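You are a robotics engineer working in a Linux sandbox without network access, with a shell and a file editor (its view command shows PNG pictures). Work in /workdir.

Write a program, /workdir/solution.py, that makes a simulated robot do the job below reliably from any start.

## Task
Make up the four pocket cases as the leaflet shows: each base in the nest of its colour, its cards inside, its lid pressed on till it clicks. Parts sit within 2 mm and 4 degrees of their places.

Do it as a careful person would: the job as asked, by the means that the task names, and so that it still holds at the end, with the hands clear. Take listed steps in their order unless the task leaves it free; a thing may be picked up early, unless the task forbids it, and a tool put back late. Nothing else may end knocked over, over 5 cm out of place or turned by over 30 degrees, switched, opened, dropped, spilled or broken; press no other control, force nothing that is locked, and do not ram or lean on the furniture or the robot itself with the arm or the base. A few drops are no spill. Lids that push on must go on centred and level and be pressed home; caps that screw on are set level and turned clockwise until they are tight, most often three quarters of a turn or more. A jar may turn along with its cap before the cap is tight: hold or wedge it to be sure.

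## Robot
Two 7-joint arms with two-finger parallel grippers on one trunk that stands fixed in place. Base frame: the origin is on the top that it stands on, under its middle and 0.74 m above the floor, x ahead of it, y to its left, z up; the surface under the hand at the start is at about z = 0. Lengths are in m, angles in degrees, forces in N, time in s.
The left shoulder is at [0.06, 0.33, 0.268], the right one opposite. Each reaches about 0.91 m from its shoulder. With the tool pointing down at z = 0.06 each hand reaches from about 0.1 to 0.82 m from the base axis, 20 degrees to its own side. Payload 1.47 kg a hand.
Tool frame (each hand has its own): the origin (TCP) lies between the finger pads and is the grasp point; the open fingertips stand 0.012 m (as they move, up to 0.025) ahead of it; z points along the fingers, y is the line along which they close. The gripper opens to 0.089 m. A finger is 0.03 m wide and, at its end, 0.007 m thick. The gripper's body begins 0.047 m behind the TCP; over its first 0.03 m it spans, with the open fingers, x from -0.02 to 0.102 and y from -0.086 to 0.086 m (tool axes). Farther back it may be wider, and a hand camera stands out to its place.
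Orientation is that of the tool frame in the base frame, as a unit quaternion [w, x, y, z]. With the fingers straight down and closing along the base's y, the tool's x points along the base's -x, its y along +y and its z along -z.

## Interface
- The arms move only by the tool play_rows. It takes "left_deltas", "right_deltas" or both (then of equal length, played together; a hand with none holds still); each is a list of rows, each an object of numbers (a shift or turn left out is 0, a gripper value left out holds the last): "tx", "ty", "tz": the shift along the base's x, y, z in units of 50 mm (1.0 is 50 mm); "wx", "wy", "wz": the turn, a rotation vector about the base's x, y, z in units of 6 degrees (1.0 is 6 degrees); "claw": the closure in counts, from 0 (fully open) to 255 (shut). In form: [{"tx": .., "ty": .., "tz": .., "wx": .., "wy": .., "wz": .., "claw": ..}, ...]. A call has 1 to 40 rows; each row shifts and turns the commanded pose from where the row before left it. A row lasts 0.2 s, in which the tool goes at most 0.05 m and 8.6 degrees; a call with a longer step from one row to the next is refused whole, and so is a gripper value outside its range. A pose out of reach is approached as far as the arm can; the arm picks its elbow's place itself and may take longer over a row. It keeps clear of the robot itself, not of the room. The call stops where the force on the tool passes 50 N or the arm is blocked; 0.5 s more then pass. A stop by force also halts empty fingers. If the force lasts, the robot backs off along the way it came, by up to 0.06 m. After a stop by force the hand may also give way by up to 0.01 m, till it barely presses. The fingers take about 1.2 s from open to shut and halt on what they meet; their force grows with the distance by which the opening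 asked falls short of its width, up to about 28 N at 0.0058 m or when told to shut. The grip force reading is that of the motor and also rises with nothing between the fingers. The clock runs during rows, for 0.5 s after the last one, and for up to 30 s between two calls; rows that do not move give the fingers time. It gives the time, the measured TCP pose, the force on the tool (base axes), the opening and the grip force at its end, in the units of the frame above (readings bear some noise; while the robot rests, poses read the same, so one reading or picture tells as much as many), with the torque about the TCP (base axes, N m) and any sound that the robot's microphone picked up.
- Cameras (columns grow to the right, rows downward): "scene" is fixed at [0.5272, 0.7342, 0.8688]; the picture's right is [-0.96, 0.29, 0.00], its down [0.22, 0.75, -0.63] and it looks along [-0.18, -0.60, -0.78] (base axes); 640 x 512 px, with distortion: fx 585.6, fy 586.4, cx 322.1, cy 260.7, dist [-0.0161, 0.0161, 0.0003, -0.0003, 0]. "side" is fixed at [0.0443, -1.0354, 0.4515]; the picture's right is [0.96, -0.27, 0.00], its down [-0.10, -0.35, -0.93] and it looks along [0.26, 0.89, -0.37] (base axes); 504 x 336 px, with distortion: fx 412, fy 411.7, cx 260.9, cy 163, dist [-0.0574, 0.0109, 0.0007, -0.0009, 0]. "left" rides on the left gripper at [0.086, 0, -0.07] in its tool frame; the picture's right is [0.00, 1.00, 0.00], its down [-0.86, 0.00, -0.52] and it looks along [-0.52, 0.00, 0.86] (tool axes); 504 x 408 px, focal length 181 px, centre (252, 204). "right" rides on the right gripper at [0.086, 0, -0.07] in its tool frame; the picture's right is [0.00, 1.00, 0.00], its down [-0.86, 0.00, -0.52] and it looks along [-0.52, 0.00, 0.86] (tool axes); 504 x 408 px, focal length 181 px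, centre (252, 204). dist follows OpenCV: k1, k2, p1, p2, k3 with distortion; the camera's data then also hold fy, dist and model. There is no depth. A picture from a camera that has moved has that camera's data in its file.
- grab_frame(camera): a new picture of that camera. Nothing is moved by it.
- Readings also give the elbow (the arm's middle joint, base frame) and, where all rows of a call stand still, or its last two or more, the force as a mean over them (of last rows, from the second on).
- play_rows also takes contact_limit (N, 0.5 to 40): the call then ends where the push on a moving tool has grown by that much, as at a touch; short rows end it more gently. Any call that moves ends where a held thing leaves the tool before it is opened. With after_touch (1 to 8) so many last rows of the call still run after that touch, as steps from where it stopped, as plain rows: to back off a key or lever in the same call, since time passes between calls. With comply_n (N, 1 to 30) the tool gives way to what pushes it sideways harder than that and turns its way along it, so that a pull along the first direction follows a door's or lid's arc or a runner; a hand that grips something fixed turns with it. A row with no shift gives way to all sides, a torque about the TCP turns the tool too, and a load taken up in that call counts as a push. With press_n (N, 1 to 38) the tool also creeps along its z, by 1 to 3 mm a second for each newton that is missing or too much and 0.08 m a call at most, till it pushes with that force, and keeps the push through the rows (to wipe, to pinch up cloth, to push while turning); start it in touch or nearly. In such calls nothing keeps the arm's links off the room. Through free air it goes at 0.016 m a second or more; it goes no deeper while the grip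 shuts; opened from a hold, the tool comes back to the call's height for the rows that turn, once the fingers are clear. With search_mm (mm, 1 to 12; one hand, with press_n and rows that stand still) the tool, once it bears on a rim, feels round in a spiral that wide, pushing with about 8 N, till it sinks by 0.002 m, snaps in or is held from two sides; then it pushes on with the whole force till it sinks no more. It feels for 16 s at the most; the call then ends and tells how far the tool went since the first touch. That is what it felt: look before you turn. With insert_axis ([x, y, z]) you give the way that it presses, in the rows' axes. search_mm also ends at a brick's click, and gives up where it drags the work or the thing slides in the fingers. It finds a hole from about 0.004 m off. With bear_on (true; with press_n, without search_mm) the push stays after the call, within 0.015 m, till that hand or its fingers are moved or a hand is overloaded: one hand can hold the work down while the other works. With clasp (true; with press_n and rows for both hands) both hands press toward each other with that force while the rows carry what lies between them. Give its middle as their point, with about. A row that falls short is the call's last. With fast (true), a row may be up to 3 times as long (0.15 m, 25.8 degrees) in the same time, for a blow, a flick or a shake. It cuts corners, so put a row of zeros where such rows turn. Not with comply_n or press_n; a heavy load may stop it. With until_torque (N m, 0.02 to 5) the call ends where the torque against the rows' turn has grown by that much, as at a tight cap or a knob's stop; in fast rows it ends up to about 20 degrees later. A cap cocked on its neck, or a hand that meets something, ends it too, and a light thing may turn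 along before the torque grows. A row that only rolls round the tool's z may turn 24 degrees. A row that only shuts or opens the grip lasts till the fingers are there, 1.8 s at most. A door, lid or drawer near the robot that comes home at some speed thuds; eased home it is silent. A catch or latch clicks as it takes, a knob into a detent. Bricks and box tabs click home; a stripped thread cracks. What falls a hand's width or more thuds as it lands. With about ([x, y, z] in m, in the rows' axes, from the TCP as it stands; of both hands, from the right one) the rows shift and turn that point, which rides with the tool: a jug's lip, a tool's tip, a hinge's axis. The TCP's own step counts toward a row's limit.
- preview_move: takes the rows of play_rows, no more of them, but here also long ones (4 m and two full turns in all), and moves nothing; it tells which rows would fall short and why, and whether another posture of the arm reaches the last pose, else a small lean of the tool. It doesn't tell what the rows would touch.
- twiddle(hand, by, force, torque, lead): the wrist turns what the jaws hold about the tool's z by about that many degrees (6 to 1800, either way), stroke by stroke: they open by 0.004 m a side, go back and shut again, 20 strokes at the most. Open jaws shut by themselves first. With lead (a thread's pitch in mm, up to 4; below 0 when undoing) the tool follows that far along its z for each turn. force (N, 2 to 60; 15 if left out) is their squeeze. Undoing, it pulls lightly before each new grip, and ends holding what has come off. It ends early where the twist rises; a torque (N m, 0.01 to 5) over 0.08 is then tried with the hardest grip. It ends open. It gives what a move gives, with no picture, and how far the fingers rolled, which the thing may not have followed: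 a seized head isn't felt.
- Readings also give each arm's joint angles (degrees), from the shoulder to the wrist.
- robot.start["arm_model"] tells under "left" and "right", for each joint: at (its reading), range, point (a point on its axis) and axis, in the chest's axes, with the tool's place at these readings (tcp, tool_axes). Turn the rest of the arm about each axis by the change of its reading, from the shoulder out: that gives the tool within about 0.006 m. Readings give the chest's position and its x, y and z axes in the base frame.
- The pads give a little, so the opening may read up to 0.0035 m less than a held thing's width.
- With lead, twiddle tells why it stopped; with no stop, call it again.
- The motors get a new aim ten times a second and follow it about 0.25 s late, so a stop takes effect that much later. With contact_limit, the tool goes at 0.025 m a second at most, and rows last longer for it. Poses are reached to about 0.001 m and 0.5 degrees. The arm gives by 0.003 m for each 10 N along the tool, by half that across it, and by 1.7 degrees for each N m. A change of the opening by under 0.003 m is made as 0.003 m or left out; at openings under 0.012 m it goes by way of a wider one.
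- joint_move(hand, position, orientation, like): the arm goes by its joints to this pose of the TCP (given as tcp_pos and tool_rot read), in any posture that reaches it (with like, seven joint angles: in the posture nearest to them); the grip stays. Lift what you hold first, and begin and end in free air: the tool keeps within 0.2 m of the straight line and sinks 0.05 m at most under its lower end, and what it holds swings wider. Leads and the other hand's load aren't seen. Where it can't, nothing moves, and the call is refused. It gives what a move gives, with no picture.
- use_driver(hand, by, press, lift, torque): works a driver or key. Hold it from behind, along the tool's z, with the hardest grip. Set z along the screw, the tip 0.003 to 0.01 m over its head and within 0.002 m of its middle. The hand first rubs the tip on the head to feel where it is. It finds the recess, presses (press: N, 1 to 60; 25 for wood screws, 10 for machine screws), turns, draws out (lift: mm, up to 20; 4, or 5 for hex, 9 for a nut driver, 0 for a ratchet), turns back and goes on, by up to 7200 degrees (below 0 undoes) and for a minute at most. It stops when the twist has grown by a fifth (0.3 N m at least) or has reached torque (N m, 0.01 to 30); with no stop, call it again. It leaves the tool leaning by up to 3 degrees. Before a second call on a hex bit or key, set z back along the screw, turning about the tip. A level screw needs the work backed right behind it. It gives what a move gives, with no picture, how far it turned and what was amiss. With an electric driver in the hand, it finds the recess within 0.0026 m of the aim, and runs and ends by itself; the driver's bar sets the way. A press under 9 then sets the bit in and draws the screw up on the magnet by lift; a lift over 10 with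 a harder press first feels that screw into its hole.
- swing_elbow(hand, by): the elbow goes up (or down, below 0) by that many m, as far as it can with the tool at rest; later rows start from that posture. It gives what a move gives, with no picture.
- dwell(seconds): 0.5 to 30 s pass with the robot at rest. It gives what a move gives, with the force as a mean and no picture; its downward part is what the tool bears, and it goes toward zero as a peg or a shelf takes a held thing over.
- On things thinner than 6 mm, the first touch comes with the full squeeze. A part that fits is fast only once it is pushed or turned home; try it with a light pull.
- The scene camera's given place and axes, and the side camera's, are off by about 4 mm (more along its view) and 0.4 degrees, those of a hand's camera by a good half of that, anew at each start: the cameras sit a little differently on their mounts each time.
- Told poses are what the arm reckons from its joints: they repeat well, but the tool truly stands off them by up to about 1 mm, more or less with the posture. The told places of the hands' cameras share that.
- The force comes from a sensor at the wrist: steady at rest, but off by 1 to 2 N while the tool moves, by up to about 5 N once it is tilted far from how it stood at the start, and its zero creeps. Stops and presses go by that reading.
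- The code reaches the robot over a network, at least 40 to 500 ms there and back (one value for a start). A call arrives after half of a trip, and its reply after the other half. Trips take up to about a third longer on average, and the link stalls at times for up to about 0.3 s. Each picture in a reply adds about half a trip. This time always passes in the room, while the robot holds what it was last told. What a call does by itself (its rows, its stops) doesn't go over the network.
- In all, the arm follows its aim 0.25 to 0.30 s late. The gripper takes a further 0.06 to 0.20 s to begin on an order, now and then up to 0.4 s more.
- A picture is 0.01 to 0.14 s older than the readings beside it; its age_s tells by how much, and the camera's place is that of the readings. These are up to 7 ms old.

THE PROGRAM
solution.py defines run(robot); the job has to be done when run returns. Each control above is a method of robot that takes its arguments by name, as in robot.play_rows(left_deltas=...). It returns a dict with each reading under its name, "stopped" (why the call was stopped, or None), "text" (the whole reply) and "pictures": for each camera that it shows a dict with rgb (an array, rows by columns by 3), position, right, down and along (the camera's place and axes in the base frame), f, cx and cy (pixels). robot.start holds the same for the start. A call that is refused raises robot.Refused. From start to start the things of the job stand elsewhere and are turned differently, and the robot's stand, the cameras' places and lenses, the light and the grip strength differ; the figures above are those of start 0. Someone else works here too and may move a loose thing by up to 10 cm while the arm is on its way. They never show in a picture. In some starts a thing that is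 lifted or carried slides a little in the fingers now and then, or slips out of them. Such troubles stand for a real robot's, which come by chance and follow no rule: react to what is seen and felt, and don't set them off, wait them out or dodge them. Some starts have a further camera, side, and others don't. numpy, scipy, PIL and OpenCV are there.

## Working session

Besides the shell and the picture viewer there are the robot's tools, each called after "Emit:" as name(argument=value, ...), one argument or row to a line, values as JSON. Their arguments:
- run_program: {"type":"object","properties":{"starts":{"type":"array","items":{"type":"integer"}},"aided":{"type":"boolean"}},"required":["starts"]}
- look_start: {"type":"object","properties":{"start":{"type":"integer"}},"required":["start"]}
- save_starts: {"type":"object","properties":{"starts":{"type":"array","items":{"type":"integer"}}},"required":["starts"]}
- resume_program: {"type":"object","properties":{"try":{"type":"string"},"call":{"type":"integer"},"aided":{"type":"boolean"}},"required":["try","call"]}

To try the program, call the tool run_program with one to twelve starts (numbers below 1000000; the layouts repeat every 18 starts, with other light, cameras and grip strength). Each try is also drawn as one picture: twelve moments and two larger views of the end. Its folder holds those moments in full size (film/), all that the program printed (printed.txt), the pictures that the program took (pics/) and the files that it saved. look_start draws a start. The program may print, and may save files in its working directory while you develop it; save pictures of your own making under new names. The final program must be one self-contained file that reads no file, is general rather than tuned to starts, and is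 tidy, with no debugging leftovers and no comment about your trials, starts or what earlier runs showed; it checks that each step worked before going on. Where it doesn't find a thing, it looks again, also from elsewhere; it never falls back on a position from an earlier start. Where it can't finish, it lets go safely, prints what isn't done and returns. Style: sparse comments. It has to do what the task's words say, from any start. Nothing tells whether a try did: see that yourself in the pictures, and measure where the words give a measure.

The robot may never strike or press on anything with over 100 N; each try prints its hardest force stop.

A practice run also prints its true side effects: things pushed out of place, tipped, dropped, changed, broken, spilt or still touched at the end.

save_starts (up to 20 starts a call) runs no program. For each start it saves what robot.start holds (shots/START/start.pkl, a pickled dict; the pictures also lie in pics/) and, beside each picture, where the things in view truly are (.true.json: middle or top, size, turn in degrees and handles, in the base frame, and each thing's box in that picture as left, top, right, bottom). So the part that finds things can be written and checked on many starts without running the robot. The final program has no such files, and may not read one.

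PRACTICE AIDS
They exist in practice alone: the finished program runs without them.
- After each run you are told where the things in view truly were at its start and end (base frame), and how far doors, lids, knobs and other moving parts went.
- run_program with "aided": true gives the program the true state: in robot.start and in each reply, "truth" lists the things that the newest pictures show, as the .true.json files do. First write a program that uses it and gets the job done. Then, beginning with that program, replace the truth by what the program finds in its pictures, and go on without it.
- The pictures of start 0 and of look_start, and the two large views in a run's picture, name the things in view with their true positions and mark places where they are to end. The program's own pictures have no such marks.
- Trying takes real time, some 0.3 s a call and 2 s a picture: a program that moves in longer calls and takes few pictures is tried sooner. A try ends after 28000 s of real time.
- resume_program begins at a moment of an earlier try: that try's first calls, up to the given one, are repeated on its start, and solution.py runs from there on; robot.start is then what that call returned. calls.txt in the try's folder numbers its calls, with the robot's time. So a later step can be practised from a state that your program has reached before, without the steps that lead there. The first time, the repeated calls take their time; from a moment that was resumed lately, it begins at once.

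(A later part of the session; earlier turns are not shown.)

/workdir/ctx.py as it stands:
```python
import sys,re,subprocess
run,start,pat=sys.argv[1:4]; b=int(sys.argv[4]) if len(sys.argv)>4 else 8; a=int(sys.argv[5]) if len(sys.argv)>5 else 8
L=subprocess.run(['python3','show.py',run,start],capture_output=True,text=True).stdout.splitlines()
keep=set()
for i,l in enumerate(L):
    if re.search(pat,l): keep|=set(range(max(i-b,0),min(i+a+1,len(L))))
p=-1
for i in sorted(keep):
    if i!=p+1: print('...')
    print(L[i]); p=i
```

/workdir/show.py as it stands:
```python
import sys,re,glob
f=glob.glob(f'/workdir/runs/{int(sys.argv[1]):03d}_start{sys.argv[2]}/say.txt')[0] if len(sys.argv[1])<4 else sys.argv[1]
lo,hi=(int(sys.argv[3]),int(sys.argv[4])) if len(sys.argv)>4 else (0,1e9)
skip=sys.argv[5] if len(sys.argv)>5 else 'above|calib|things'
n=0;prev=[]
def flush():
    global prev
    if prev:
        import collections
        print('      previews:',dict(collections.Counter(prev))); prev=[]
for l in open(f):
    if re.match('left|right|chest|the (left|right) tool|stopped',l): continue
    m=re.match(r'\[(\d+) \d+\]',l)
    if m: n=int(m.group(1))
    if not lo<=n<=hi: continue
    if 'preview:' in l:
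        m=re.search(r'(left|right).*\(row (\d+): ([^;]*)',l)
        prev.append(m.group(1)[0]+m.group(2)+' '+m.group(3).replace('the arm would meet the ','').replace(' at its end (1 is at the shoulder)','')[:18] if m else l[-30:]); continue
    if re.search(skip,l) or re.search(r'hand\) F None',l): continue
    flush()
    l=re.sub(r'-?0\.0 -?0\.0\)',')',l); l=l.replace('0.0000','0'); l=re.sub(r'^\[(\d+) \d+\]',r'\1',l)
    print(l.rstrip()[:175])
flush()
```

```bash
cd /workdir; cat src/b_vision.py
```

```text
# ---------------------------------------------------------------- pictures

def table_colour(rgb, where, known):
    """The commonest colour among the given pixels, or its present shade if it is known."""
    pixels = rgb[where] + 1
    tints = np.log(pixels[:, ::2] / pixels[:, 1:2])
    if known is None:
        counts, *bins = np.histogram2d(*tints.T, bins=60, range=((0.1, 0.7), (-0.7, -0.1)))
        peak = np.unravel_index(cv2.GaussianBlur(counts, (0, 0), 2).argmax(), counts.shape)
        tint = np.array([bins[0][peak[0]], bins[1][peak[1]]])
    else:
        tint = np.log(known[::2] / known[1])
    alike = pixels[np.abs(tints - tint).max(axis=1) < 0.09]
    if len(alike) < 1500:
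        return known
    colour = np.median(alike, axis=0) if known is None else known
    return colour * np.percentile(alike[:, 1], 60) / colour[1]


def label_colours(rgb):
    """Names each pixel of a picture that has been balanced on the table."""
    hue, saturation, value = cv2.split(cv2.cvtColor(rgb, cv2.COLOR_RGB2HSV))
    hue = (hue + 60) % 360 - 60
    labels = np.full(hue.shape, OTHER, np.uint8)
    labels[(saturation < 0.17) | (value < 36)] = BLACK
    labels[(saturation < 0.17) & (value > 145)] = WHITE
    for label, low, high, least, most, bright in (
            (TABLE, 12, 40, 0.28, 0.70, 36), (BOARD, 30, 65, 0.13, 0.40, 120), (BAND, 29, 41, 0.42, 0.80, 105),
            (RED, -8, 10, 0.33, 1, 24), (PINK, -55, -8, 0.12, 0.65, 70), (YELLOW, 41, 65, 0.45, 1, 60),
            (GREEN, 95, 155, 0.20, 1, 0), (TEAL, 155, 200, 0.20, 1, 50), (BLUE, 205, 250, 0.25, 1, 0)):
        labels[(hue >= low) & (hue < high) & (saturation > least) & (saturation <= most)
               & (value > bright) & (value * saturation > 9)] = label
    return labels


class View:
    """A hand camera's picture, with the pose it was taken from and its pixels named by colour."""

    def __init__(self, picture, hand, opening, mount, table):
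        self.rgb = np.asarray(picture["rgb"], np.float32)
        self.focal = picture["f"]
        self.centre = np.array([picture["cx"], picture["cy"]]) - 0.5
        # The camera's axes are told more finely than the tool's, its place less finely.
        axes = Rotation.from_matrix(np.array([picture[k] for k in ("right", "down", "along")]).T).as_matrix()
        on_hand = frame(*CAMERA_PLACE, pitch=-CAMERA_TILT) @ frame(yaw=90, roll=180)
        self.hand = hand.copy()
        self.hand[:3, :3] = axes @ on_hand[:3, :3].T
        self.told = self.hand @ on_hand
        self.camera = self.told @ from_vector(mount)
        self.blocked = self.finger_mask(opening)
        rows, columns = np.indices(self.blocked.shape)
        spots = self.onto_plane(np.dstack([columns, rows]), 0)
        nearby = (np.abs(spots[..., 0] - 0.33) < 0.35) & (np.abs(spots[..., 1]) < 0.7)
        smooth = cv2.GaussianBlur(self.rgb, (0, 0), 0.8)
        self.table = table_colour(smooth, nearby & ~self.blocked, table)
        shade = np.median(smooth, axis=(0, 1)) + 1 if self.table is None else self.table
        self.labels = label_colours((smooth * (np.array([100, 75, 57]) / shade)).astype(np.float32))
        self.labels[self.blocked] = HIDDEN
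        across, down = (cv2.Sobel(np.sqrt(smooth + 4), cv2.CV_32F, dx, 1 - dx) for dx in (1, 0))
        self.gradients = np.dstack([np.sum(a * b, axis=2) * ~self.blocked
                                    for a, b in ((across, across), (across, down), (down, down))])

    def finger_mask(self, opening):
        mask = np.zeros(self.rgb.shape[:2], bool)
        mask[int(0.8 * len(mask)):] = True
        inner, tip = opening / 2, -fingertip(opening)
        pad = ((inner, tip), (inner + 0.007, tip), (inner, tip + 0.04), (inner + 0.014, tip + 0.04))
        link = ((inner, tip + 0.035), (inner + 0.016, tip + 0.032), (inner + 0.034, tip + 0.05),
                (0.06, 0.075), (0.02, 0.075))
        for side, (outline, half) in itertools.product((-1, 1), ((pad, 0.015), (link, 0.010))):
            points = np.array([(x, side * y, z) for x in (-half, half) for y, z in outline])
            mask |= self.cover(transform(self.hand, points), 3)
        return mask

    def project(self, points):
        local = (points - self.camera[:3, 3]) @ self.camera[:3, :3]
        return local[..., :2] / np.maximum(local[..., 2:], 0.005) * self.focal + self.centre

    def onto_plane(self, pixels, z):
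        flat = (pixels - self.centre) / self.focal
        rays = flat @ self.camera[:3, :2].T + self.camera[:3, 2]
        return self.camera[:3, 3] + rays * (z - self.camera[2, 3]) / np.minimum(rays[..., 2:], -0.01)

    def cover(self, points, margin=0):
        """The pixels within the outline of these points."""
        mask = np.zeros(self.rgb.shape[:2], np.uint8)
        depth = (points - self.camera[:3, 3]) @ self.camera[:3, 2] - 0.01
        ahead, behind = points[depth > 0], points[depth <= 0]
        shares = depth[depth > 0, None] / (depth[depth > 0, None] - depth[depth <= 0])
        cuts = ahead[:, None] + (behind - ahead[:, None]) * shares[..., None]
        if len(ahead):
            pixels = self.project(np.vstack([ahead, cuts.reshape(-1, 3)]))
            cv2.fillConvexPoly(mask, cv2.convexHull(np.round(pixels).astype(np.int32)), 1)
        return cv2.dilate(mask, np.ones((2 * margin + 1,) * 2, np.uint8)) > 0

    def at(self, image, points, outside):
        column, row = np.moveaxis(np.round(self.project(points)).astype(int), -1, 0)
        inside = (row >= 3) & (row < image.shape[0] - 3) & (column >= 3) & (column < image.shape[1] - 3)
        return np.where(inside, image[row * inside, column * inside], outside)

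    def label(self, points):
        return self.at(self.labels, points, HIDDEN)

    def blobs(self, mask, z, smallest, largest):
        """The patches of the mask whose area on the plane at z is within bounds, as points on that plane."""
        mask = cv2.morphologyEx(mask.astype(np.uint8), cv2.MORPH_OPEN, np.ones((2, 2), np.uint8))
        count, patches, stats, _ = cv2.connectedComponentsWithStats(mask, connectivity=4)
        for index in range(1, count):
            if stats[index, cv2.CC_STAT_AREA] >= 25:
                points = self.onto_plane(np.argwhere(patches == index)[:, ::-1], z)
                depth = (points - self.camera[:3, 3]) @ self.camera[:3, 2]
                area = np.sum(depth ** 3) / (self.focal ** 2 * (self.camera[2, 3] - z))
                if smallest < area < largest:
                    yield points

    def normals(self, pose, rows):
        pixels = self.project(transform(pose, rows[:, :3]))
        along = self.project(transform(pose, rows[:, :3] + 1e-5 * rows[:, 3:])) - pixels
        return along[:, ::-1] * (1, -1) / np.linalg.norm(along, axis=1, keepdims=True)

    def edge_strength(self, points, normals):
        """From 0 to 1, how plainly the picture shows an edge with that normal at each point."""
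        gradients = cv2.remap(self.gradients, self.project(points).astype(np.float32), None, cv2.INTER_LINEAR)
        nx, ny = normals.T
        slope = np.sqrt(np.abs(np.sum(gradients * np.c_[nx * nx, 2 * nx * ny, ny * ny], axis=-1)))
        return slope / (slope + 6)

    def edges_across(self, pixels, normals, reach):
        """How far along each normal the strongest nearby edge lies, and whether there is one."""
        steps = np.arange(-reach - 2, reach + 2.01, 0.25)
        lines = pixels[:, None] + normals[:, None] * steps[:, None]
        along = (normals[:, ::-1] * (-1, 1))[:, None]
        profiles = sum(cv2.remap(self.rgb, (lines + k * along).astype(np.float32), None, cv2.INTER_LINEAR)
                       for k in (-1, 0, 1)) / 3
        slope = 4 * np.linalg.norm(gaussian_filter1d(profiles, 2.4, axis=1, order=1), axis=2)
        peaks = (slope >= np.roll(slope, 1, axis=1)) & (slope >= np.roll(slope, -1, axis=1))
        weight = slope * peaks * (np.abs(steps) <= reach) * np.exp(-0.5 * (steps / reach) ** 2)
        best = np.clip(weight.argmax(axis=1), 2, len(steps) - 3)
        before, peak, after = (slope[np.arange(len(best)), best + k] for k in (-2, 0, 2))
        fraction = np.clip(0.5 * (before - after) / np.minimum(before - 2 * peak + after, -1e-6), -1, 1)
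        return steps[best] + 0.5 * fraction, weight.max(axis=1) > 2.5


# ---------------------------------------------------------------- fitting models to pictures

Fit = namedtuple("Fit", "pose information support score", defaults=(0,))
NO_FIT = Fit(None, None, 0)


def climb(score, poses, spread, rounds=6, count=250):
    """Random search for the pose of best score, from the given poses on."""
    random = np.random.default_rng(0)
    for step in range(rounds):
        best = poses[np.argsort(-score(poses))[:12]]
        changes = from_vector(random.normal(size=(count, 6)) * spread * 0.7 ** step)
        poses = np.concatenate([best, best[random.integers(len(best), size=count)] @ changes])
    return poses[np.argmax(score(poses))]


def segment(start, end, count):
    """Rows of point and direction along an edge, short of its ends."""
    start, end = np.array(start, float), np.array(end, float)
    points = start + (end - start) * np.linspace(0, 1, count + 2)[1:-1, None]
    return np.hstack([points, np.tile((end - start) / np.linalg.norm(end - start), (count, 1))])


def rectangle(x, y, length, width, z, counts):
    ring = [(x + a * length / 2, y + b * width / 2, z) for a, b in ((-1, -1), (1, -1), (1, 1), (-1, 1))]
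    return [segment(ring[i], ring[(i + 1) % 4], counts[i % 2]) for i in range(4)]


def dot_edges(eye):
    radial = circle(1, 0, 20)
    return np.vstack([np.hstack([radial * DOT_RADIUS + (x, y, NEST_FLOOR), np.cross((0, 0, 1), radial)])
                      for x, y in NESTS.values()])


def jig_edges(eye):
    edges = rectangle(0, 0, *JIG_SIZE, (30, 30))
    for x, y in NESTS.values():
        edges += rectangle(x, np.sign(y) * STRIPE_Y, *STRIPE_SIZE, JIG_SIZE[2], (14, 2))
    return np.vstack([*edges, dot_edges(eye)])


def part_edges(shape, eye):
    """The part's outline as seen from the eye, and the plain edges within it."""
    edges = []
    insets, heights = np.array(shape.profile).T
    for axis, side in itertools.product((0, 1), (-1, 1)):
        beyond = side * eye[axis] - shape.size[axis] / 2
        levels = [shape.profile[np.argmax((-beyond - insets) / np.maximum(eye[2] - heights, MM))]]
        slant = beyond / max(eye[2], MM)
        levels += shape.near_edges if slant > 0.1 else shape.far_edges if slant < -0.4 else ()
        for inset, height in levels:
            ends = np.full((2, 3), float(height))
            ends[:, axis] = side * (shape.size[axis] / 2 - inset)
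            ends[:, 1 - axis] = np.array([-1, 1]) * (shape.size[1 - axis] / 2 - 0.004)
            edges.append(segment(*ends, (24 if axis else 18) // (1 if (inset, height) == levels[0] else 2)))
    if shape is PACK:
        edges += [segment((x, -0.022, PACK.size[2]), (x, 0.022, PACK.size[2]), 12) for x in BAND_X]
    return np.vstack(edges)


def fit_edges(views, pose, edges, spread, reaches=(3, 2, 1.5), covers=(), change=(0, 0, 0, 0, 0, 0)):
    """Refines a pose against the pictures' edges. covers are outlines that stand in front of the thing."""
    masks = [np.any([view.blocked] + [view.cover(points, 3) for points in covers], axis=0) for view in views]
    change = np.array(change, float)
    nudges = from_vector(np.eye(6) * 1e-5)
    for reach in reaches:
        now = pose @ from_vector(change)
        slopes, offsets, seen = [np.zeros((0, 6))], [np.zeros(0)], 0
        for view, mask in zip(views, masks):
            rows = edges(relative(now, view.camera)[:3, 3])
            rows = rows[~view.at(mask, transform(now, rows[:, :3]), True)]
            if len(rows) < 2:
                continue
            pixels = view.project(transform(now, rows[:, :3]))
            normals = view.normals(now, rows)
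            offset, found = view.edges_across(pixels, normals, reach)
            moved = view.project(transform(now @ nudges, rows[:, :3])) - pixels
            slopes.append((np.sum(moved * normals, axis=2).T / 1e-5)[found])
            offsets.append(offset[found])
            seen += len(rows)
        slopes, offsets, step = np.vstack(slopes), np.concatenate(offsets), np.zeros(6)
        for scale in np.geomspace(reach, max(0.35, reach / 5), 6):
            weights = 1 / (1 + ((offsets - slopes @ step) / scale) ** 2)
            information = slopes.T @ (slopes * weights[:, None]) + np.diag(spread ** -2)
            step = np.linalg.solve(information, slopes.T @ (weights * offsets) - change / spread ** 2)
        change += step
    support = np.sum(np.exp(-0.5 * ((offsets - slopes @ step) / 0.5) ** 2)) / max(seen, 30)
    return Fit(pose @ from_vector(change), information, support)


def fit_jig(view, guess):
    """The empty jig's pose from a rough guess; the dots come first, as straight edges can be confused."""
    rough = [fit_edges([view], guess @ frame(*shift), dot_edges, slack(8, 8, 3, 0.3, 0.3, 3), (10, 7, 4, 2)).pose
             for shift in ((0, 0, 0), *circle(0.008, 0, 4))]
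    return max((fit_edges([view], pose, jig_edges, slack(5, 5, 5, 1, 1, 1), (3, 2, 1.5)) for pose in rough),
               key=lambda fit: fit.support)


def colour_match(view, poses, shape, colour):
    """For each pose, the shares of the part's area that do and don't show its colour, and the shares
    of a ring round it that show that colour and that show table or jig."""
    length, width, height = shape.size
    xs, ys = np.linspace(-1, 1, 10) * (length / 2 - 0.003), np.linspace(-1, 1, 5) * (width / 2 - 0.003)
    area = grid(xs, ys, [height])
    if shape is not PACK:
        area = np.vstack([area, grid(xs[::3], ys[::2], [0.002])])
    banded = (shape.name == PACK.name) & (area[:, 0] > BAND_X[0]) & (area[:, 0] < BAND_X[1])
    labels = view.label(transform(poses, area))
    right = labels == np.where(banded, BAND, colour)
    wrong = ~right & ~np.isin(labels, (HIDDEN, OTHER, BLACK, WHITE))
    ring = np.vstack(rectangle(0, 0, length + 0.008, width + 0.008, 0, (9, 6)))
    eyes = np.einsum("nij,ni->nj", poses[:, :3, :3], view.camera[:3, 3] - poses[:, :3, 3])
    faces_away = np.sum((eyes[:, None] - ring[:, :3]) * np.cross(ring[:, 3:], (0, 0, 1)), axis=2) < 0
    around = view.label(transform(poses, ring[:, :3] + faces_away[..., None] * (0, 0, height)))
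    return (right.mean(axis=1), wrong.mean(axis=1), np.mean(around == colour, axis=1),
            np.isin(around, (TABLE, BOARD)).mean(axis=1))


def colour_score(views, poses, shape, colour):
    matches = (colour_match(view, poses, shape, colour) for view in views)
    return sum(right - wrong - spill for right, wrong, spill, _ in matches) / len(views)


def fit_part(views, pose, shape, colour, spread, effort=300):
    """Searches round the pose for the best match of edges and colour, and refines it."""
    rows = [part_edges(shape, relative(pose, view.camera)[:3, 3]) for view in views]
    normals = [view.normals(pose, edges) for view, edges in zip(views, rows)]

    def score(poses):
        strength = np.mean([view.edge_strength(transform(poses, edges[:, :3]), across).mean(axis=1)
                            for view, edges, across in zip(views, rows, normals)], axis=0)
        return strength + 0.3 * colour_score(views, poses, shape, colour)

    changes = np.random.default_rng(0).normal(size=(4 * effort, 6)) * spread
    changes *= np.linspace(0, 1, len(changes))[:, None] ** 0.5
    best = climb(score, pose @ from_vector(changes), 0.3 * spread, 5, effort)
    fit = fit_edges(views, pose, lambda eye: part_edges(shape, eye), spread, (1.5, 1.25, 1),
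                    change=to_vector(relative(pose, best)))
    return fit._replace(score=score(fit.pose[None])[0])


def shows(view, pose, shape, colour):
    right, wrong, spill, ground = (share[0] for share in colour_match(view, pose[None], shape, colour))
    return right > 0.5 and wrong < 0.25 and spill < 0.3 and ground > 0.25


def is_blank(view, pose):
    """Whether the pack's upper face lacks the name that is printed on its top card."""
    face = transform(pose, grid(np.arange(-38, 2) * MM, np.arange(20) * MM, [PACK.size[2]]))
    shades = np.log(view.at(view.rgb.sum(axis=2), face, 0) + 10).reshape(40, 20)
    detail = cv2.GaussianBlur(shades, (0, 0), 1) - cv2.GaussianBlur(shades, (0, 0), 3)
    say("  print %.3f" % detail.std())  #D
    return detail.std() < 0.03


def poses_over(points, z, count=400):
    """Level poses of any heading, spread over the points."""
    random = np.random.default_rng(0)
    vectors = np.zeros((count, 6))
    vectors[:, :2] = points[random.integers(len(points), size=count), :2]
    vectors[:, 2] = z
    vectors[:, 5] = random.uniform(-np.pi, np.pi, count)
    return from_vector(vectors)


def shapes_of(colour):
    return (BASE, LID) if colour in NESTS else (PACK,)


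def find_parts(view, colour, ignored):
    """Parts of this colour that lie flat on the table, each as a fit for every shape it may have."""
    shapes = shapes_of(colour)
    area = shapes[0].size[0] * shapes[0].size[1]
    mask = (view.labels == colour) & ~ignored
    found = []
    for points in view.blobs(mask, 0.015, 0.25 * area, 6 * area):
        for _ in range(2):
            if len(points) < 25 or min(np.linalg.norm(points[0, :2] - s) for s in SHOULDERS.values()) > 0.9:
                break
            pose = climb(lambda poses: colour_score([view], poses, shapes[-1], colour),
                         poses_over(points, 0), slack(8, 8, 0, 0, 0, 14))
            if not shows(view, pose, shapes[-1], colour):
                break
            found.append({shape: fit_part([view], pose, shape, colour, slack(5, 4, 0.3, 0.03, 0.03, 3), 120)
                          for shape in shapes})
            rest = points[~view.at(view.cover(transform(pose, corners(shapes[-1].size)), 3), points, True)]
            points = rest if len(rest) > 0.2 * len(points) else []
    return found


def find_stray(views, spots, shape, colour):
    """The best fit of a part at one of these spots that may lie askew, from views of several sides."""
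    def score(poses):
        return colour_score(views, poses, shape, colour)

    def refine(pose):
        return fit_part(views, pose, shape, colour, slack(3, 3, 4, 6, 5, 4), 200)

    spots = spots[sum((view.label(spots) == colour for view in views), np.zeros(len(spots))) > len(views) / 2]
    if len(views) < 2 or len(spots) < 5:
        return NO_FIT
    guesses = poses_over(spots, np.linspace(0, 0.035, 1500), 1500)
    guesses, fits = guesses[np.argsort(-score(guesses))], []
    while len(guesses) and len(fits) < 3:
        alike = (np.linalg.norm(guesses[:, :2, 3] - guesses[0, :2, 3], axis=1) < 0.03) & (
            np.abs(guesses[:, :3, 0] @ guesses[0, :3, 0]) > 0.8)
        fits.append(refine(climb(score, guesses[alike], slack(7, 7, 6, 10, 8, 10), 8)))
        guesses = guesses[~alike]
    for y, pitch, roll in ((5, 0, 12), (-5, 0, 12), (5, 0, -12), (-5, 0, -12), (0, 8, 0), (0, -8, 0), (0, 0, 0)):
        fits.append(refine(max(fits, key=lambda fit: fit.score).pose @ frame(0, y * MM, 0, 0, pitch, roll)))
    best = max(fits, key=lambda fit: fit.score)
    say("  stray" if shape in ORDER else "  side", brief(best.pose), "score %.2f sup %.2f" % (best.score, best.support))  #D
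    return best if best.score > 0.62 and best.pose[2, 3] > -0.006 and tilt(best.pose) < 50 else NO_FIT


def find_jig(views):
    """The jig's pose, from pairs of its coloured dots or stripes."""
    marks, wanted = [], []
    for colour, (x, y) in NESTS.items():
        stripe = grid(x + np.linspace(-0.034, 0.034, 6), [np.sign(y) * STRIPE_Y], [JIG_SIZE[2]])
        dot = grid((x - 0.011, x + 0.011), (y - 0.011, y + 0.011), [NEST_FLOOR])
        marks += [stripe, dot]
        wanted += [colour] * (len(stripe) + len(dot))
    marks += [grid((-0.118, 0, 0.118), np.linspace(-0.09, 0.09, 5), [JIG_SIZE[2]])]
    marks, wanted = np.vstack(marks), np.array(wanted + [BOARD] * 15)

    def score(view, poses):
        labels = view.label(transform(poses, marks))
        return np.mean(np.where(labels == wanted, 1, -0.5 * (labels != HIDDEN)), axis=1)

    found = []
    for view in views:
        spots = [(colour, points[:, :2].mean(axis=0)) for colour in NESTS
                 for points in view.blobs(view.labels == colour, 0.012, 0.0005, 0.002)]
        guesses = []
        for ((first, p), (second, q)), on_stripes in itertools.product(itertools.combinations(spots, 2), (0, 1)):
            a, b = (np.array(NESTS[c]) * (1, STRIPE_Y / 0.052 if on_stripes else 1) for c in (first, second))
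            if first != second and abs(np.linalg.norm(q - p) - np.linalg.norm(b - a)) < 0.012:
                yaw = np.degrees(np.arctan2(*(q - p)[::-1]) - np.arctan2(*(b - a)[::-1]))
                guesses.append(frame(*(p + q) / 2, yaw=yaw) @ frame(*-(a + b) / 2))
        if guesses:
            pose = climb(lambda poses: score(view, poses), np.array(guesses), slack(4, 4, 0, 0, 0, 2), 4, 100)
            found.append((score(view, pose[None])[0], view, pose))
    best, view, pose = max(found, key=lambda entry: entry[0], default=(0, None, None))
    if best < 0.4:
        return None
    return fit_edges([view], pose, jig_edges, slack(9, 9, 0.01, 0.001, 0.001, 3), (4, 3, 2)).pose


def find_leaflet(views, jig):
    """The middle of the leaflet's lower edge, with x pointing away from the jig."""
    half = LEAFLET_WIDTH / 2
    face = frame(pitch=LEAFLET_LEAN)
    along, up = np.linspace(-half, half, 22)[1:-1], np.linspace(0.01, 0.1, 8)
    margin = transform(face, np.vstack([grid([0], along, [0.005, 0.011]), grid([0], (0.006 - half, half - 0.006), up)]))
    beyond = np.vstack([grid([-0.007], along, [0]), transform(face, grid([0], (-half - 0.01, half + 0.01), up))])

    def score(poses):
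        total = 0
        for view in views:
            inner, outer = view.label(transform(poses, margin)), view.label(transform(poses, beyond))
            total += np.mean((inner == WHITE) + 0.7 * (inner == BLACK) - (inner == TABLE), axis=1)
            total += np.mean((outer == TABLE) * 1.0 - (outer == WHITE) - 0.7 * (outer == BLACK), axis=1)
        return total

    guesses = grid(np.arange(0.13, 0.4, 0.008), np.arange(-0.3, 0.31, 0.04), np.arange(-24, 25, 4) * DEG)
    poses = jig @ from_vector(np.insert(guesses, [2, 2, 2], 0, axis=1))
    pose = climb(score, poses, slack(4, 15, 0, 0, 0, 2))
    return pose if score(pose[None])[0] > 1 else None


def calibrate(sightings, jig, mount):
    """The jig's pose and the camera's offset on its mount that best explain one hand's views of the jig."""
    scatter = np.diag(slack(0.4, 0.4, 0.4, 0.06, 0.06, 0.06) ** 2)
    weights = [np.linalg.cholesky(np.linalg.inv(np.linalg.inv(information) + scatter)).T
               for _, _, information in sightings]

    def errors(x):
        place = frame(x[0], x[1], yaw=x[2] / DEG)
        misses = [weight @ to_vector(relative(place, told @ from_vector(x[3:]) @ seen))
                  for weight, (told, seen, _) in zip(weights, sightings)]
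        return np.concatenate(misses + [x[3:] / slack(3, 3, 3, 0.4, 0.4, 0.4)])

    x = least_squares(errors, np.r_[jig[:2, 3], heading(jig) * DEG, mount], x_scale=MM, loss="soft_l1", f_scale=2).x
    return frame(x[0], x[1], yaw=x[2] / DEG), x[3:]
```

```bash
cd /workdir; cat src/c_arm.py src/d_bench.py; cat pic.py rp.py
```

```text
# ---------------------------------------------------------------- arms

class Trouble(Exception):
    """A step didn't work, and may be tried again."""


class FellShort(Trouble):
    """An arm couldn't get to a pose."""


class NotFound(Trouble):
    """A thing isn't to be seen anywhere."""


class Jammed(Trouble):
    """A part won't go into its place."""


Box = namedtuple("Box", "pose size radius", defaults=(0,))
Load = namedtuple("Load", "shape colour pose width origin lie view support", defaults=(0, None, FLAT, None, 0))

ROBOT_BOXES = [Box(frame(*shoulder), (0, 0, height), radius) for shoulder in SHOULDERS.values()
               for height, radius in ((0.33, 0.048), (0.012, 0.064))]
ROBOT_BOXES += [Box(frame(), (0, 0, 0.05), 0.048), Box(frame(-0.03), (0.17, 0.05, 0.12), 0.008),
                Box(frame(-0.1), (0.16, 0, 0.6), 0.025)]


def clearance(points, boxes):
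    """The least gap between the points and the boxes, which reach down to the table and have round corners."""
    least = np.full(points.shape[:-2], np.inf)
    for pose, size, radius in boxes:
        local = transform(np.linalg.inv(pose), points)
        beyond = np.abs(local[..., :2]) - np.array(size[:2]) / 2
        beside = np.linalg.norm(np.maximum(beyond, 0), axis=-1) + np.minimum(beyond.max(axis=-1), 0) - radius
        least = np.minimum(least, np.maximum(beside, local[..., 2] - size[2]).min(axis=-1))
    return least


def hand_points(opening):
    """Points on the surface of fingers, gripper, camera and wrist."""
    inner, tip = opening / 2, -fingertip(opening)
    fingers = [grid(np.linspace(-0.015, 0.015, 4), (-inner - out, inner + out), [tip + up])
               for out, up in ((0, 0), (0.007, 0), (0.011, 0.015), (0.017, 0.035), (0.034, 0.05))]
    wrist = [circle(0.05, z, 10) for z in (0.15, 0.2, 0.25)]
    body = [grid((-0.03, 0.03), np.linspace(-0.07, 0.07, 5), (0.047, 0.1)),
            grid((-0.015, 0.015), (-0.086, 0.086), (0.047, 0.075)),
            grid((-0.07, -0.105), (-0.02, 0.02), (0.055, 0.095)), grid([0.062], (-0.02, 0.02), (0.07, 0.12))]
    return np.vstack(fingers + wrist + body)


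def part_points(shape):
    outline = np.vstack(rectangle(0, 0, *shape.size[:2], 0, (5, 3)))[:, :3]
    return np.vstack([outline, corners(shape.size)])


def raised(pose, height):
    return frame(z=height) @ pose


def drawn_up(hand, height):
    """The hand's pose that much higher, in the plane of its fingers."""
    way = np.cross(hand[:3, 1], np.cross((0, 0, 1), hand[:3, 1]))
    return frame(*way * height / way[2]) @ hand


def steps_between(poses):
    """The shifts and turns that lead from each pose to the next, in the base's axes."""
    turns = Rotation.from_matrix(poses[1:, :3, :3] @ np.swapaxes(poses[:-1, :3, :3], 1, 2))
    return np.diff(poses[:, :3, 3], axis=0), turns.as_rotvec(degrees=True)


def effort(shifts, turns, stride=STRIDE):
    """How many rows each step needs."""
    return np.maximum(np.linalg.norm(shifts, axis=1) / stride, np.linalg.norm(turns, axis=1) / TURN_STRIDE)


def as_row(shift, turn):
    return dict(zip(("tx", "ty", "tz", "wx", "wy", "wz"), np.r_[shift / 0.05, turn / 6].tolist()))


def claw(opening):
    return int(np.clip(round(255 * (1 - opening / FULL_OPENING)), 0, 255))


class Arm:
    """One arm with its gripper and camera. A stance gives a pose as seen from the shoulder: the wrist's
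    bearing and distance, the TCP's height, and the hand's twist from that bearing, pitch and roll."""

    def __init__(self, robot, side):
        self.robot, self.side, self.shoulder = robot, side, SHOULDERS[side]
        self.outward = np.sign(self.shoulder[1])
        self.mount, self.table, self.jig, self.sightings = np.zeros(6), None, None, []
        self.load, self.clicks = None, 0
        self.read(robot.start)
        self.aim = self.pose

    def read(self, reply):
        self.pose = frame(*reply[f"{self.side}_tcp_pos"])
        self.pose[:3, :3] = Rotation.from_quat(np.roll(reply[f"{self.side}_tool_rot"], -1)).as_matrix()
        self.pose = self.pose @ HAND_TO_TOOL
        self.opening = reply[f"{self.side}_opening"]
        self.joints = reply[f"{self.side}_joint angles"]
        self.clicks += "snap" in str(reply.get("heard"))

    def view(self, reply=None):
        reply = reply or self.robot.grab_frame(camera=self.side)
        view = View(reply["pictures"][self.side], self.pose, self.opening, self.mount, self.table)
        self.table = view.table
        return view

    def stance(self, pose):
        wrist = pose[:2, 3] + WRIST * pose[:2, 2] - self.shoulder
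        bearing = np.degrees(np.arctan2(wrist[1], wrist[0]))
        yaw, pitch, roll = Rotation.from_matrix(pose[:3, :3]).as_euler("ZYX", degrees=True)
        twist = (yaw - bearing) % 360
        if pose is self.aim:
            by_joint = 180 + self.outward * self.joints[6]
            twist = by_joint + wrap(twist - by_joint)
        return np.array([bearing, np.linalg.norm(wrist), pose[2, 3], twist, pitch, roll])

    def poses(self, stances):
        bearing, distance, z, twist, pitch, roll = np.array(stances, float).T
        poses = np.tile(np.eye(4), (len(z), 1, 1))
        poses[:, :3, :3] = Rotation.from_euler("ZYX", np.c_[bearing + twist, pitch, roll], degrees=True).as_matrix()
        wrists = self.shoulder + distance[:, None] * np.c_[np.cos(bearing * DEG), np.sin(bearing * DEG)]
        poses[:, :3, 3] = np.c_[wrists - WRIST * poses[:, :2, 2], z]
        return poses

    def across(self, poses):
        """How far the wrist is from the other arm's shoulder."""
        return np.linalg.norm(poses[..., :2, 3] + WRIST * poses[..., :2, 2] - self.shoulder * (1, -1), axis=-1)

    def strain(self, pose, caution=0):
        """How awkward the pose is for this arm; infinite if it is out of reach, or within caution of that."""
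        bearing, distance, z, twist = self.stance(pose)[:4]
        reach = np.hypot(distance, z + WRIST * pose[2, 2] - SHOULDER_HEIGHT)
        across = self.across(pose)
        if min(0.69 - reach, distance - 0.182, across - 0.14) < caution or abs(twist - 180) > 166 or abs(bearing) > 135:
            return np.inf
        cramp = (max(0.26 - distance, 0) / 0.03) ** 2 + (max(0.26 - across, 0) / 0.036) ** 2
        return cramp + max(reach - 0.56, 0) * 25 + max(abs(twist - 180) - 145, 0) / 8

    def points(self, opening=None, load=None):
        points, load = hand_points(self.opening if opening is None else opening), load or self.load
        return np.vstack([points, transform(load.pose, part_points(load.shape))]) if load else points

    def sweep(self, start, end):
        """Poses from one stance to another, a row apart."""
        rough = self.poses(np.linspace(start, end, 13))
        count = int(np.ceil(12 * effort(*steps_between(rough)).max() * 1.02))
        return self.poses(np.linspace(start, end, max(count, 1) + 1)[1:])

    def routes(self, start, goal, points, boxes):
        """Clear ways between two poses that go round the shoulder, the lowest and most direct first.
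        Beside the other arm's shoulder the hand stays low, and comes and goes along its own arm."""
        first, last = self.stance(start), self.stance(goal)
        tall = [box for box in boxes if box.size[2] > 0.06]
        margin = min(0.012, clearance(transform(np.array([start, goal]), points), tall).min() - 0.002)
        boxes = [box if box.size[2] > 0.06 else box._replace(pose=raised(box.pose, 0.016 - margin)) for box in boxes]
        nearest = 0.26 if np.abs(first - last)[[0, 3, 4]].max() > 12 else 0
        across = self.across(np.array([start, goal]))
        berth, cramped = min(0.19, *across) - 0.003, across < 0.21
        levels = np.unique(np.maximum((0, 0.08, 0.092, 0.105, 0.14, 0.22, 0.33), min(first[2], last[2])))
        for level, distance in itertools.product(levels, (None, 0.3, 0.22, 0.42)):
            keys = np.array([first, first, last, last])
            keys[1:3, 1] = distance or np.clip(keys[1:3, 1], nearest, np.where(cramped, 0.46, 1))
            keys[1:3, 2] = np.maximum(keys[1:3, 2], level)
            keys[::3, 2] = np.maximum(keys[::3, 2], np.where(cramped, min(level, 0.08), level))
            keys = [first, *keys, last]
            legs = [self.sweep(a, b) if np.any(a != b) else np.zeros((0, 4, 4)) for a, b in zip(keys, keys[1:])]
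            middle = np.concatenate([self.poses(keys[1:2]), *legs[1:-1]])
            if self.across(middle).min() > berth and clearance(transform(middle, points), boxes).min() >= margin:
                yield np.concatenate([*legs, [goal]])

    def route(self, *wishes):
        return next(self.routes(*wishes), None)

    def allows(self, *paths):
        """Whether the robot says that the arm can follow these paths from where it is."""
        keys = [path[np.unique(np.linspace(0, len(path) - 1, 36 // len(paths)).round().astype(int))] for path in paths]
        rows = [as_row(*step) for step in zip(*steps_between(np.concatenate([[self.aim], *keys])))]
        try:
            text = self.robot.preview_move(**{f"{self.side}_deltas": rows})["text"]
        except self.robot.Refused:
            return False
        if "fall short" in text: say("  preview:", text[:230])  #D
        return "fall short" not in text

    def play(self, rows, **options):
        try:
            reply = self.robot.play_rows(**{f"{self.side}_deltas": rows}, **options)
        except self.robot.Refused as refusal:
            raise Trouble(f"the {self.side} arm refused a move: {refusal}")
        self.read(reply)
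        if reply.get("stopped") or reply.get("heard"): say("   ", self.side, str(reply.get("stopped")).replace(": the force on the tool changed by as much as was asked; the commanded pose now lies on the row's line, as far along as the tool got", " F")[:200], reply.get("heard"), self.pose[:3, 3], reply[self.side + "_ft_force"])  #D
        if self.load and not self.holds():
            self.aim = self.pose
            raise Trouble("it slipped out of the fingers")
        return reply

    def rows_along(self, path, stride=STRIDE):
        shifts, turns = steps_between(np.concatenate([[self.aim], path]))
        counts = np.ceil(effort(shifts, turns, stride) - 1e-4).astype(int)
        return [as_row(shift / count, turn / count) for shift, turn, count in zip(shifts, turns, counts)
                for _ in range(count)]

    def follow(self, path, opening=None):
        """Follows the path. Where the arm can't, it backs off a little."""
        start, rows = self.aim, self.rows_along(path) + [{}]
        if opening is not None and abs(opening - self.opening) > 0.002:
            rows[0]["claw"] = claw(opening)
        for first in range(0, len(rows), 40):
            reply = self.play(rows[first:first + 40])
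            stopped = reply.get("stopped") or "out of reach" in reply["text"] and first + 40 < len(rows)
            if stopped:
                break
        miss = to_vector(relative(path[-1], self.pose))
        if not stopped and np.linalg.norm(miss[:3]) < 0.004 and np.linalg.norm(miss[3:]) < 2 * DEG:
            self.aim = path[-1] @ from_vector(0.3 * miss)
            return
        self.aim = self.pose
        passed = np.argmin(np.linalg.norm((path - self.pose) * (0.2, 0.2, 0.2, 1), axis=(1, 2)))
        self.play(self.rows_along([*path[:passed][::-1], start][:3])[:39] + [{}])
        self.aim = self.pose
        raise FellShort(f"the {self.side} arm didn't get there")

    def straighten(self):
        """Brings the elbow back over the line from shoulder to wrist, as it drifts aside in long moves."""
        aim = self.aim
        try:
            if abs(self.joints[2]) > 22:
                self.read(self.robot.swing_elbow(hand=self.side, by=0.3))
            if abs(self.joints[2]) > 22:
                bearing, _, _, twist, _, _ = self.stance(self.aim)
                like = np.array(self.joints) * (0, 1, 0, 1, 0, 1, 0)
                like[[0, 6]] = -self.outward * bearing, self.outward * (twist - 180)
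                if np.abs(like - self.joints).max() > 90 and aim[2, 3] < 0.14:  # the hand swings wide on the way
                    self.rise(0.16 - aim[2, 3])
                    say("  rose for the joint move", self.pose[2, 3], self.joints)  #D
                turn = Rotation.from_matrix((self.aim @ HAND_TO_TOOL)[:3, :3]).as_quat()
                self.read(self.robot.joint_move(hand=self.side, position=self.aim[:3, 3].tolist(),
                                                orientation=np.roll(turn, 1).tolist(), like=like.tolist()))
        except self.robot.Refused:
            pass
        if self.aim is not aim:
            self.move(aim)

    def move(self, pose, opening=None):
        self.follow(pose[None], opening)

    def rise(self, height):
        """Draws the hand up by that much, or as far as it can."""
        goal = drawn_up(self.aim, height)
        self.play(self.rows_along([goal]) + [{}])
        self.aim = goal if abs(self.pose[2, 3] - goal[2, 3]) < 0.004 else self.pose

    def travel(self, goal, boxes, opening=None):
        """Goes to the goal by the first clear route, or failing that by one that the robot allows."""
        for attempt in range(3):
            routes = self.routes(self.aim, goal, self.points(max(self.opening, opening or 0)), boxes)
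            path = next((path for path in itertools.islice(routes, max(attempt - 1, 0), 12)
                         if attempt == 0 or self.allows(path)), None)
            if path is None:
                break
            try:
                self.follow(path, opening)
            except FellShort:
                self.straighten()
                continue
            if not self.load:
                self.straighten()
            return
        raise FellShort(f"there is no way there for the {self.side} arm")

    def lower(self, z, force, stride, by_way_of=()):
        """Goes straight down to z or till it meets that force, and tells whether it did."""
        top = by_way_of[-1] if by_way_of else self.aim
        goal = raised(top, z - top[2, 3])
        rows = self.rows_along([*by_way_of, goal], max(stride, (top[2, 3] - z) / 30))
        touched = bool(self.play(rows + [{}], contact_limit=force).get("stopped"))
        self.aim = raised(goal, self.pose[2, 3] - z) if touched else goal
        return touched

    def set_opening(self, opening):
        self.play([{"claw": claw(opening)}])

    def holds(self):
        return self.load is not None and self.opening > min(self.load.width, self.load.shape.grip) - 0.007

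# ---------------------------------------------------------------- what lies where

class Thing:
    """A loose part, as the pictures so far have shown it."""

    def __init__(self, colour, lie=FLAT):
        self.colour, self.lie, self.weight, self.lid_evidence = colour, lie, 0, 0
        self.fits, self.seen_in = None, None

    def update(self, fits, weight, view):
        if LID in fits:
            self.lid_evidence += weight ** 2 * (fits[LID].score - fits[BASE].score)
        if weight > min(0.5 * self.weight, 1.5):
            for shape in {BASE, LID} & set(self.fits or ()):
                if abs(wrap(heading(fits[shape].pose) - heading(self.fits[shape].pose))) > 90:
                    fits[shape] = fits[shape]._replace(pose=fits[shape].pose @ frame(yaw=180))
            self.fits, self.weight, self.seen_in = fits, weight, view

    @property
    def stray(self):
        return self.lie in (ASKEW, ON_SIDE)

    @property
    def shape(self):
        return PACK if PACK in self.fits else LID if self.lid_evidence > 0 else BASE

    @property
    def pose(self):
        return self.fits[self.shape].pose

    @property
    def box(self):
        shape = LID if self.shape is BASE and not self.stray else self.shape
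        return Box(self.pose, (SIDEWAYS[shape] if self.lie == ON_SIDE else shape).size)


def box_corners(box):
    return transform(box.pose, (corners(box.size)[:, None] + circle(box.radius, 0, 12)).reshape(-1, 3))


class Bench:
    """The jig with its cases, the leaflet, and the loose parts."""

    def __init__(self, jig, leaflet):
        self.jig = jig
        self.cases = {colour: [] for colour in NESTS}
        self.things = []
        self.leaflet = [Box(leaflet @ frame(pitch=LEAFLET_LEAN) @ frame(0.03), (0.06, LEAFLET_WIDTH, LEAFLET_SLANT)),
                        Box(leaflet @ frame(0.125), (0.15, LEAFLET_WIDTH, 0.07))]
        self.wall = Box(jig @ frame(relative(jig, leaflet)[0, 3] + 0.23 + 0.25), (0.5, 3, 1))
        self.table_marks = [*SHOULDERS.values(), leaflet[:2, 3]]
        spots = grid(np.arange(-0.06, 0.85, 0.03), np.arange(-0.9, 0.91, 0.03), [0.015])
        self.ground = spots[self.may_hold(spots) & (clearance(spots[:, None], self.fixed()) > 0.02)]
        self.unseen = np.ones(len(self.ground), bool)

    def may_hold(self, points):
        """Whether a loose part can lie there: before the wall, and within an arm's reach."""
        reach = np.min([np.linalg.norm(points[:, :2] - shoulder, axis=1) for shoulder in SHOULDERS.values()], axis=0)
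        return (reach < 0.8) & (points[:, 0] > -0.08) & (clearance(points[:, None], [self.wall]) > 0)

    def case_boxes(self):
        return [Box(self.jig @ frame(*NESTS[colour], shape.seat), shape.size)
                for colour, case in self.cases.items() for shape in case]

    def stray_boxes(self):
        return [thing.box for thing in self.things if thing.stray]

    def tall(self):
        return ROBOT_BOXES + [self.wall] + [box._replace(radius=0.008) for box in self.leaflet]

    def fixed(self):
        return self.tall() + self.case_boxes() + [Box(self.jig, JIG_SIZE), Box(self.jig, (0.026, 0.27, 0.008))]

    def in_the_way(self):
        """What a travelling hand keeps clear of: a loose part may have come to lie anywhere."""
        return self.tall() + self.case_boxes() + self.stray_boxes() + [Box(frame(), (4, 4, LID.size[2]))]

    def on_jig(self, pose, shape):
        """Whether a part at that pose reaches over the jig's edge."""
        return clearance(transform(pose, part_points(shape)), [Box(self.jig, JIG_SIZE)]) < -0.004

    def around(self, thing=None):
        return self.fixed() + [other.box for other in self.things if other is not thing]

    def note(self, shape, colour, pose, lie):
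        """Records a part whose place is known."""
        thing, fits = Thing(colour, lie), {kind: Fit(pose, None, 1, kind is shape) for kind in shapes_of(colour)}
        thing.update(fits, 10 if thing.stray else 1.5, None)
        self.things.append(thing)

    def forget(self, colour, place):
        self.things = [thing for thing in self.things
                       if thing.colour != colour or np.linalg.norm(thing.pose[:2, 3] - place) > 0.055]

    def wanted(self, colour):
        """The shapes of this colour that are still to be put in."""
        if colour in NESTS:
            return [shape for shape in shapes_of(colour) if shape not in self.cases[colour]]
        return [PACK for case in NESTS if CARDS[case] == colour and PACK not in self.cases[case]]

    def best(self, colour):
        things = sorted((thing for thing in self.things if thing.colour == colour), key=lambda thing: -thing.weight)
        return things[:len(self.wanted(colour))]

    def find(self, shape, colour):
        things = sorted(self.best(colour), key=lambda thing: thing.lid_evidence)
        if things and len(things) == len(self.wanted(colour)):
            return things[-1 if shape is LID else 0]
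        return next((thing for thing in things if thing.shape is shape), None)

    def all_found(self):
        return all(len(self.best(colour)) == len(self.wanted(colour)) for colour in COLOUR_NAMES)

    def on_table(self, points):
        """Whether each set of points lies between places that are known to be table."""
        hull = ConvexHull(self.table_marks).equations
        return np.all(points[..., :2] @ hull[:, :2].T + hull[:, 2] < 0.02, axis=(-1, -2))

    def observe(self, view, covers):
        """Takes in what the view shows of the loose parts. covers are outlines of what else is in view."""
        boxes = ROBOT_BOXES + self.leaflet + self.case_boxes() + self.stray_boxes() + [Box(self.jig, JIG_SIZE)]
        ignored = np.any([view.cover(points) for points in [*map(box_corners, boxes), *covers]], axis=0)
        hidden = ignored | view.blocked

        def visible(pose):
            return np.mean(~view.at(hidden, transform(pose, part_points(PACK) + (0, 0, 0.01)), True), axis=-1)

        def distance(points):
            return np.linalg.norm(points - view.camera[:3, 3], axis=-1)

        for colour in filter(self.wanted, COLOUR_NAMES):
            unmatched = [thing for thing in self.things if thing.colour == colour and not thing.stray]
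            for fits in find_parts(view, colour, ignored):
                pose, _, support, _ = max(fits.values(), key=lambda fit: fit.score)
                place = pose[None, :3, 3]
                if not self.may_hold(place)[0] or clearance(place, self.fixed()) < 0.012 or support < 0.25:
                    continue
                thing = min(unmatched, key=lambda thing: apart(thing.pose, pose), default=None)
                if thing is None or apart(thing.pose, pose) > 0.04:
                    thing = Thing(colour)
                    self.things.append(thing)
                else:
                    unmatched.remove(thing)
                thing.update(fits, support * visible(pose) ** 2 / distance(place[0]), view)
                if thing.seen_in is view and thing.weight > 1.5:
                    self.table_marks.append(pose[:2, 3])
            for thing in unmatched:
                if visible(thing.pose) > 0.6 and distance(thing.pose[:3, 3]) < 0.45 and (
                        distance(thing.pose[:3, 3]) < 0.25
                        or colour_match(view, thing.pose[None], thing.shape, colour)[0][0] < 0.2):
                    self.things.remove(thing)
        self.things = [thing for thing in self.things if thing in self.best(thing.colour) or thing.seen_in is view]
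        spots = from_vector(np.c_[self.ground * (1, 1, 0), np.zeros((len(self.ground), 3))])
        self.unseen &= (visible(spots) < 0.9) | (distance(self.ground) > 0.55)
"""pic.py RUN START call,call,... [zoom]: the pictures of these calls, side by side."""
from lg import *
st,L=load(sys.argv[1],sys.argv[2]); want=list(map(int,sys.argv[3].split(','))); F=frames(st,L); ims=[]
for w in want:
    i,d,h,p,th=min(F,key=lambda f:abs(f[0]-w)); im=(255*(np.asarray(p['rgb'])[:340,:,::-1]/255)**.7).astype('u1').copy()
    cv2.putText(im,f'{i} {h}',(4,14),0,.5,(0,255,255),1); ims.append(im)
while len(ims)%2: ims.append(0*ims[0])
im=np.vstack([np.hstack(ims[i:i+2]) for i in range(0,len(ims),2)])
cv2.imwrite('a.png',cv2.resize(im,None,fx=float(sys.argv[4]) if len(sys.argv)>4 else 1,fy=float(sys.argv[4]) if len(sys.argv)>4 else 1,interpolation=cv2.INTER_CUBIC))
"""Replays a logged try up to a call, and gives the job as it stood then."""
from lg import *
import io,contextlib
class Stop(Exception): pass
class Refused(Exception): pass
class Replay:
    Refused=Refused
    def __init__(s,st,L,n): s.start=st; s.L=L; s.i=0; s.n=n
    def __getattr__(s,name):
        def call(**k):
            if s.i>=s.n: raise Stop
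            nm,kk,o=s.L[s.i]; s.i+=1
            assert nm==name,(s.i,nm,name)
            if isinstance(o,str): raise Refused(o)
            return o
        return call
def replay(n,s,upto):
    st,L=load(n,s); job=Job(Logged(Replay(st,L,upto)))
    with contextlib.redirect_stdout(io.StringIO()):
        try: job.perform()
        except Stop: pass
    return job,L
```

```bash
cd /workdir; python3 pic.py 25 301502 135,138,157,160 1.5; python3 ctx.py 25 301502 shifted 0 12 | tail -32
```

```text
230   set down (0.3306 -0.1499 0 | 179.9 0.0 0.2)
234 plan right (0.3305 -0.1500 -0.0003 | 180.0 ) grip (0.0 0.0 29.3 | 180.0 ) 0.075 turn 180 ev -6.9 w 4.1 [ 33.64   0.32 326.34]
239   felt 0.0087
246   in hand 0.0547 (0.1 -0.1 -0.0 | 0.1 0.0 0.2) sup 0.65 sc 0.66
248   hover jig (0.1 0.5 -0.4 | 0.0 ) part (-0.1 -0.0 -0.2 | 0.0 ) [0.7  0.38]
black base: it has shifted in the fingers
248 == base black
252   set down (0.3304 -0.1498 -0.0003 | 180.0 -0.1 -0.1)
256 plan right (0.3303 -0.1501 -0.0003 | 179.9 ) grip (0.0 0.0 29.3 | 180.0 ) 0.075 turn 180 ev -7.4 w 4.1 [ 33.65   0.32 326.24]
261   felt 0.0090
268   in hand 0.0547 (-0.1 0.0 0.6 | 0.0 -0.3 -0.1) sup 0.63 sc 0.65
270   hover jig (-0.1 0.5 -0.3 | 0.0 ) part (-0.2 -0.0 -0.2 | 0.0 ) [0.67 0.35]
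black base: it has shifted in the fingers
270 == base black
274   set down (0.3299 -0.1498 -0.0005 | 179.9 0.0 -0.1)
278 plan right (0.3297 -0.1499 -0.0003 | 179.9 ) grip (0.0 0.0 29.3 | 180.0 ) 0.075 turn 180 ev -7.1 w 4.1 [ 33.73   0.32 326.22]
283   felt 0.0086
290   in hand 0.0547 (0.4 0.1 0.5 | -0.1 -0.0 -0.3) sup 0.71 sc 0.68
292   hover jig (-0.1 0.8 -0.3 | 0.0 ) part (-0.1 0.0 -0.2 | -0.1 ) [0.74 0.43]
black base: it has shifted in the fingers
292 == base black
296   set down (0.3302 -0.1496 -0.0001 | -179.9 -0.0 0.1)
300 plan right (0.3303 -0.1495 -0.0003 | -179.7 ) grip (0.0 0.0 29.3 | 180.0 ) 0.075 turn 180 ev -6.8 w 3.9 [ 33.74   0.33 326.54]
305   felt 0.0087
312   in hand 0.0547 (0.3 0.1 0.6 | -0.1 -0.2 -0.4) sup 0.65 sc 0.65
314   hover jig (-0.1 0.7 -0.2 | 0.0 ) part (-0.0 0.0 -0.1 | -0.0 ) [0.67 0.41]
316   down [0. 0.] (0.5 -0.2 3.1 | -0.1 -0.1 -0.1)
317   down [1.2 0. ] (0.9 0.2 3.5 | -0.1 -0.1 -0.1)
318   down [-1.2  0. ] (-0.9 -0.0 3.0 | -0.1 -0.1 -0.1)
319   down [0.6 1. ] (1.2 2.2 3.9 | -0.1 0.0 -0.1)
320   down [-0.6 -1. ] (-0.3 -0.7 -0.7 | -0.1 0.0 -0.1)
325 == card pack green
```

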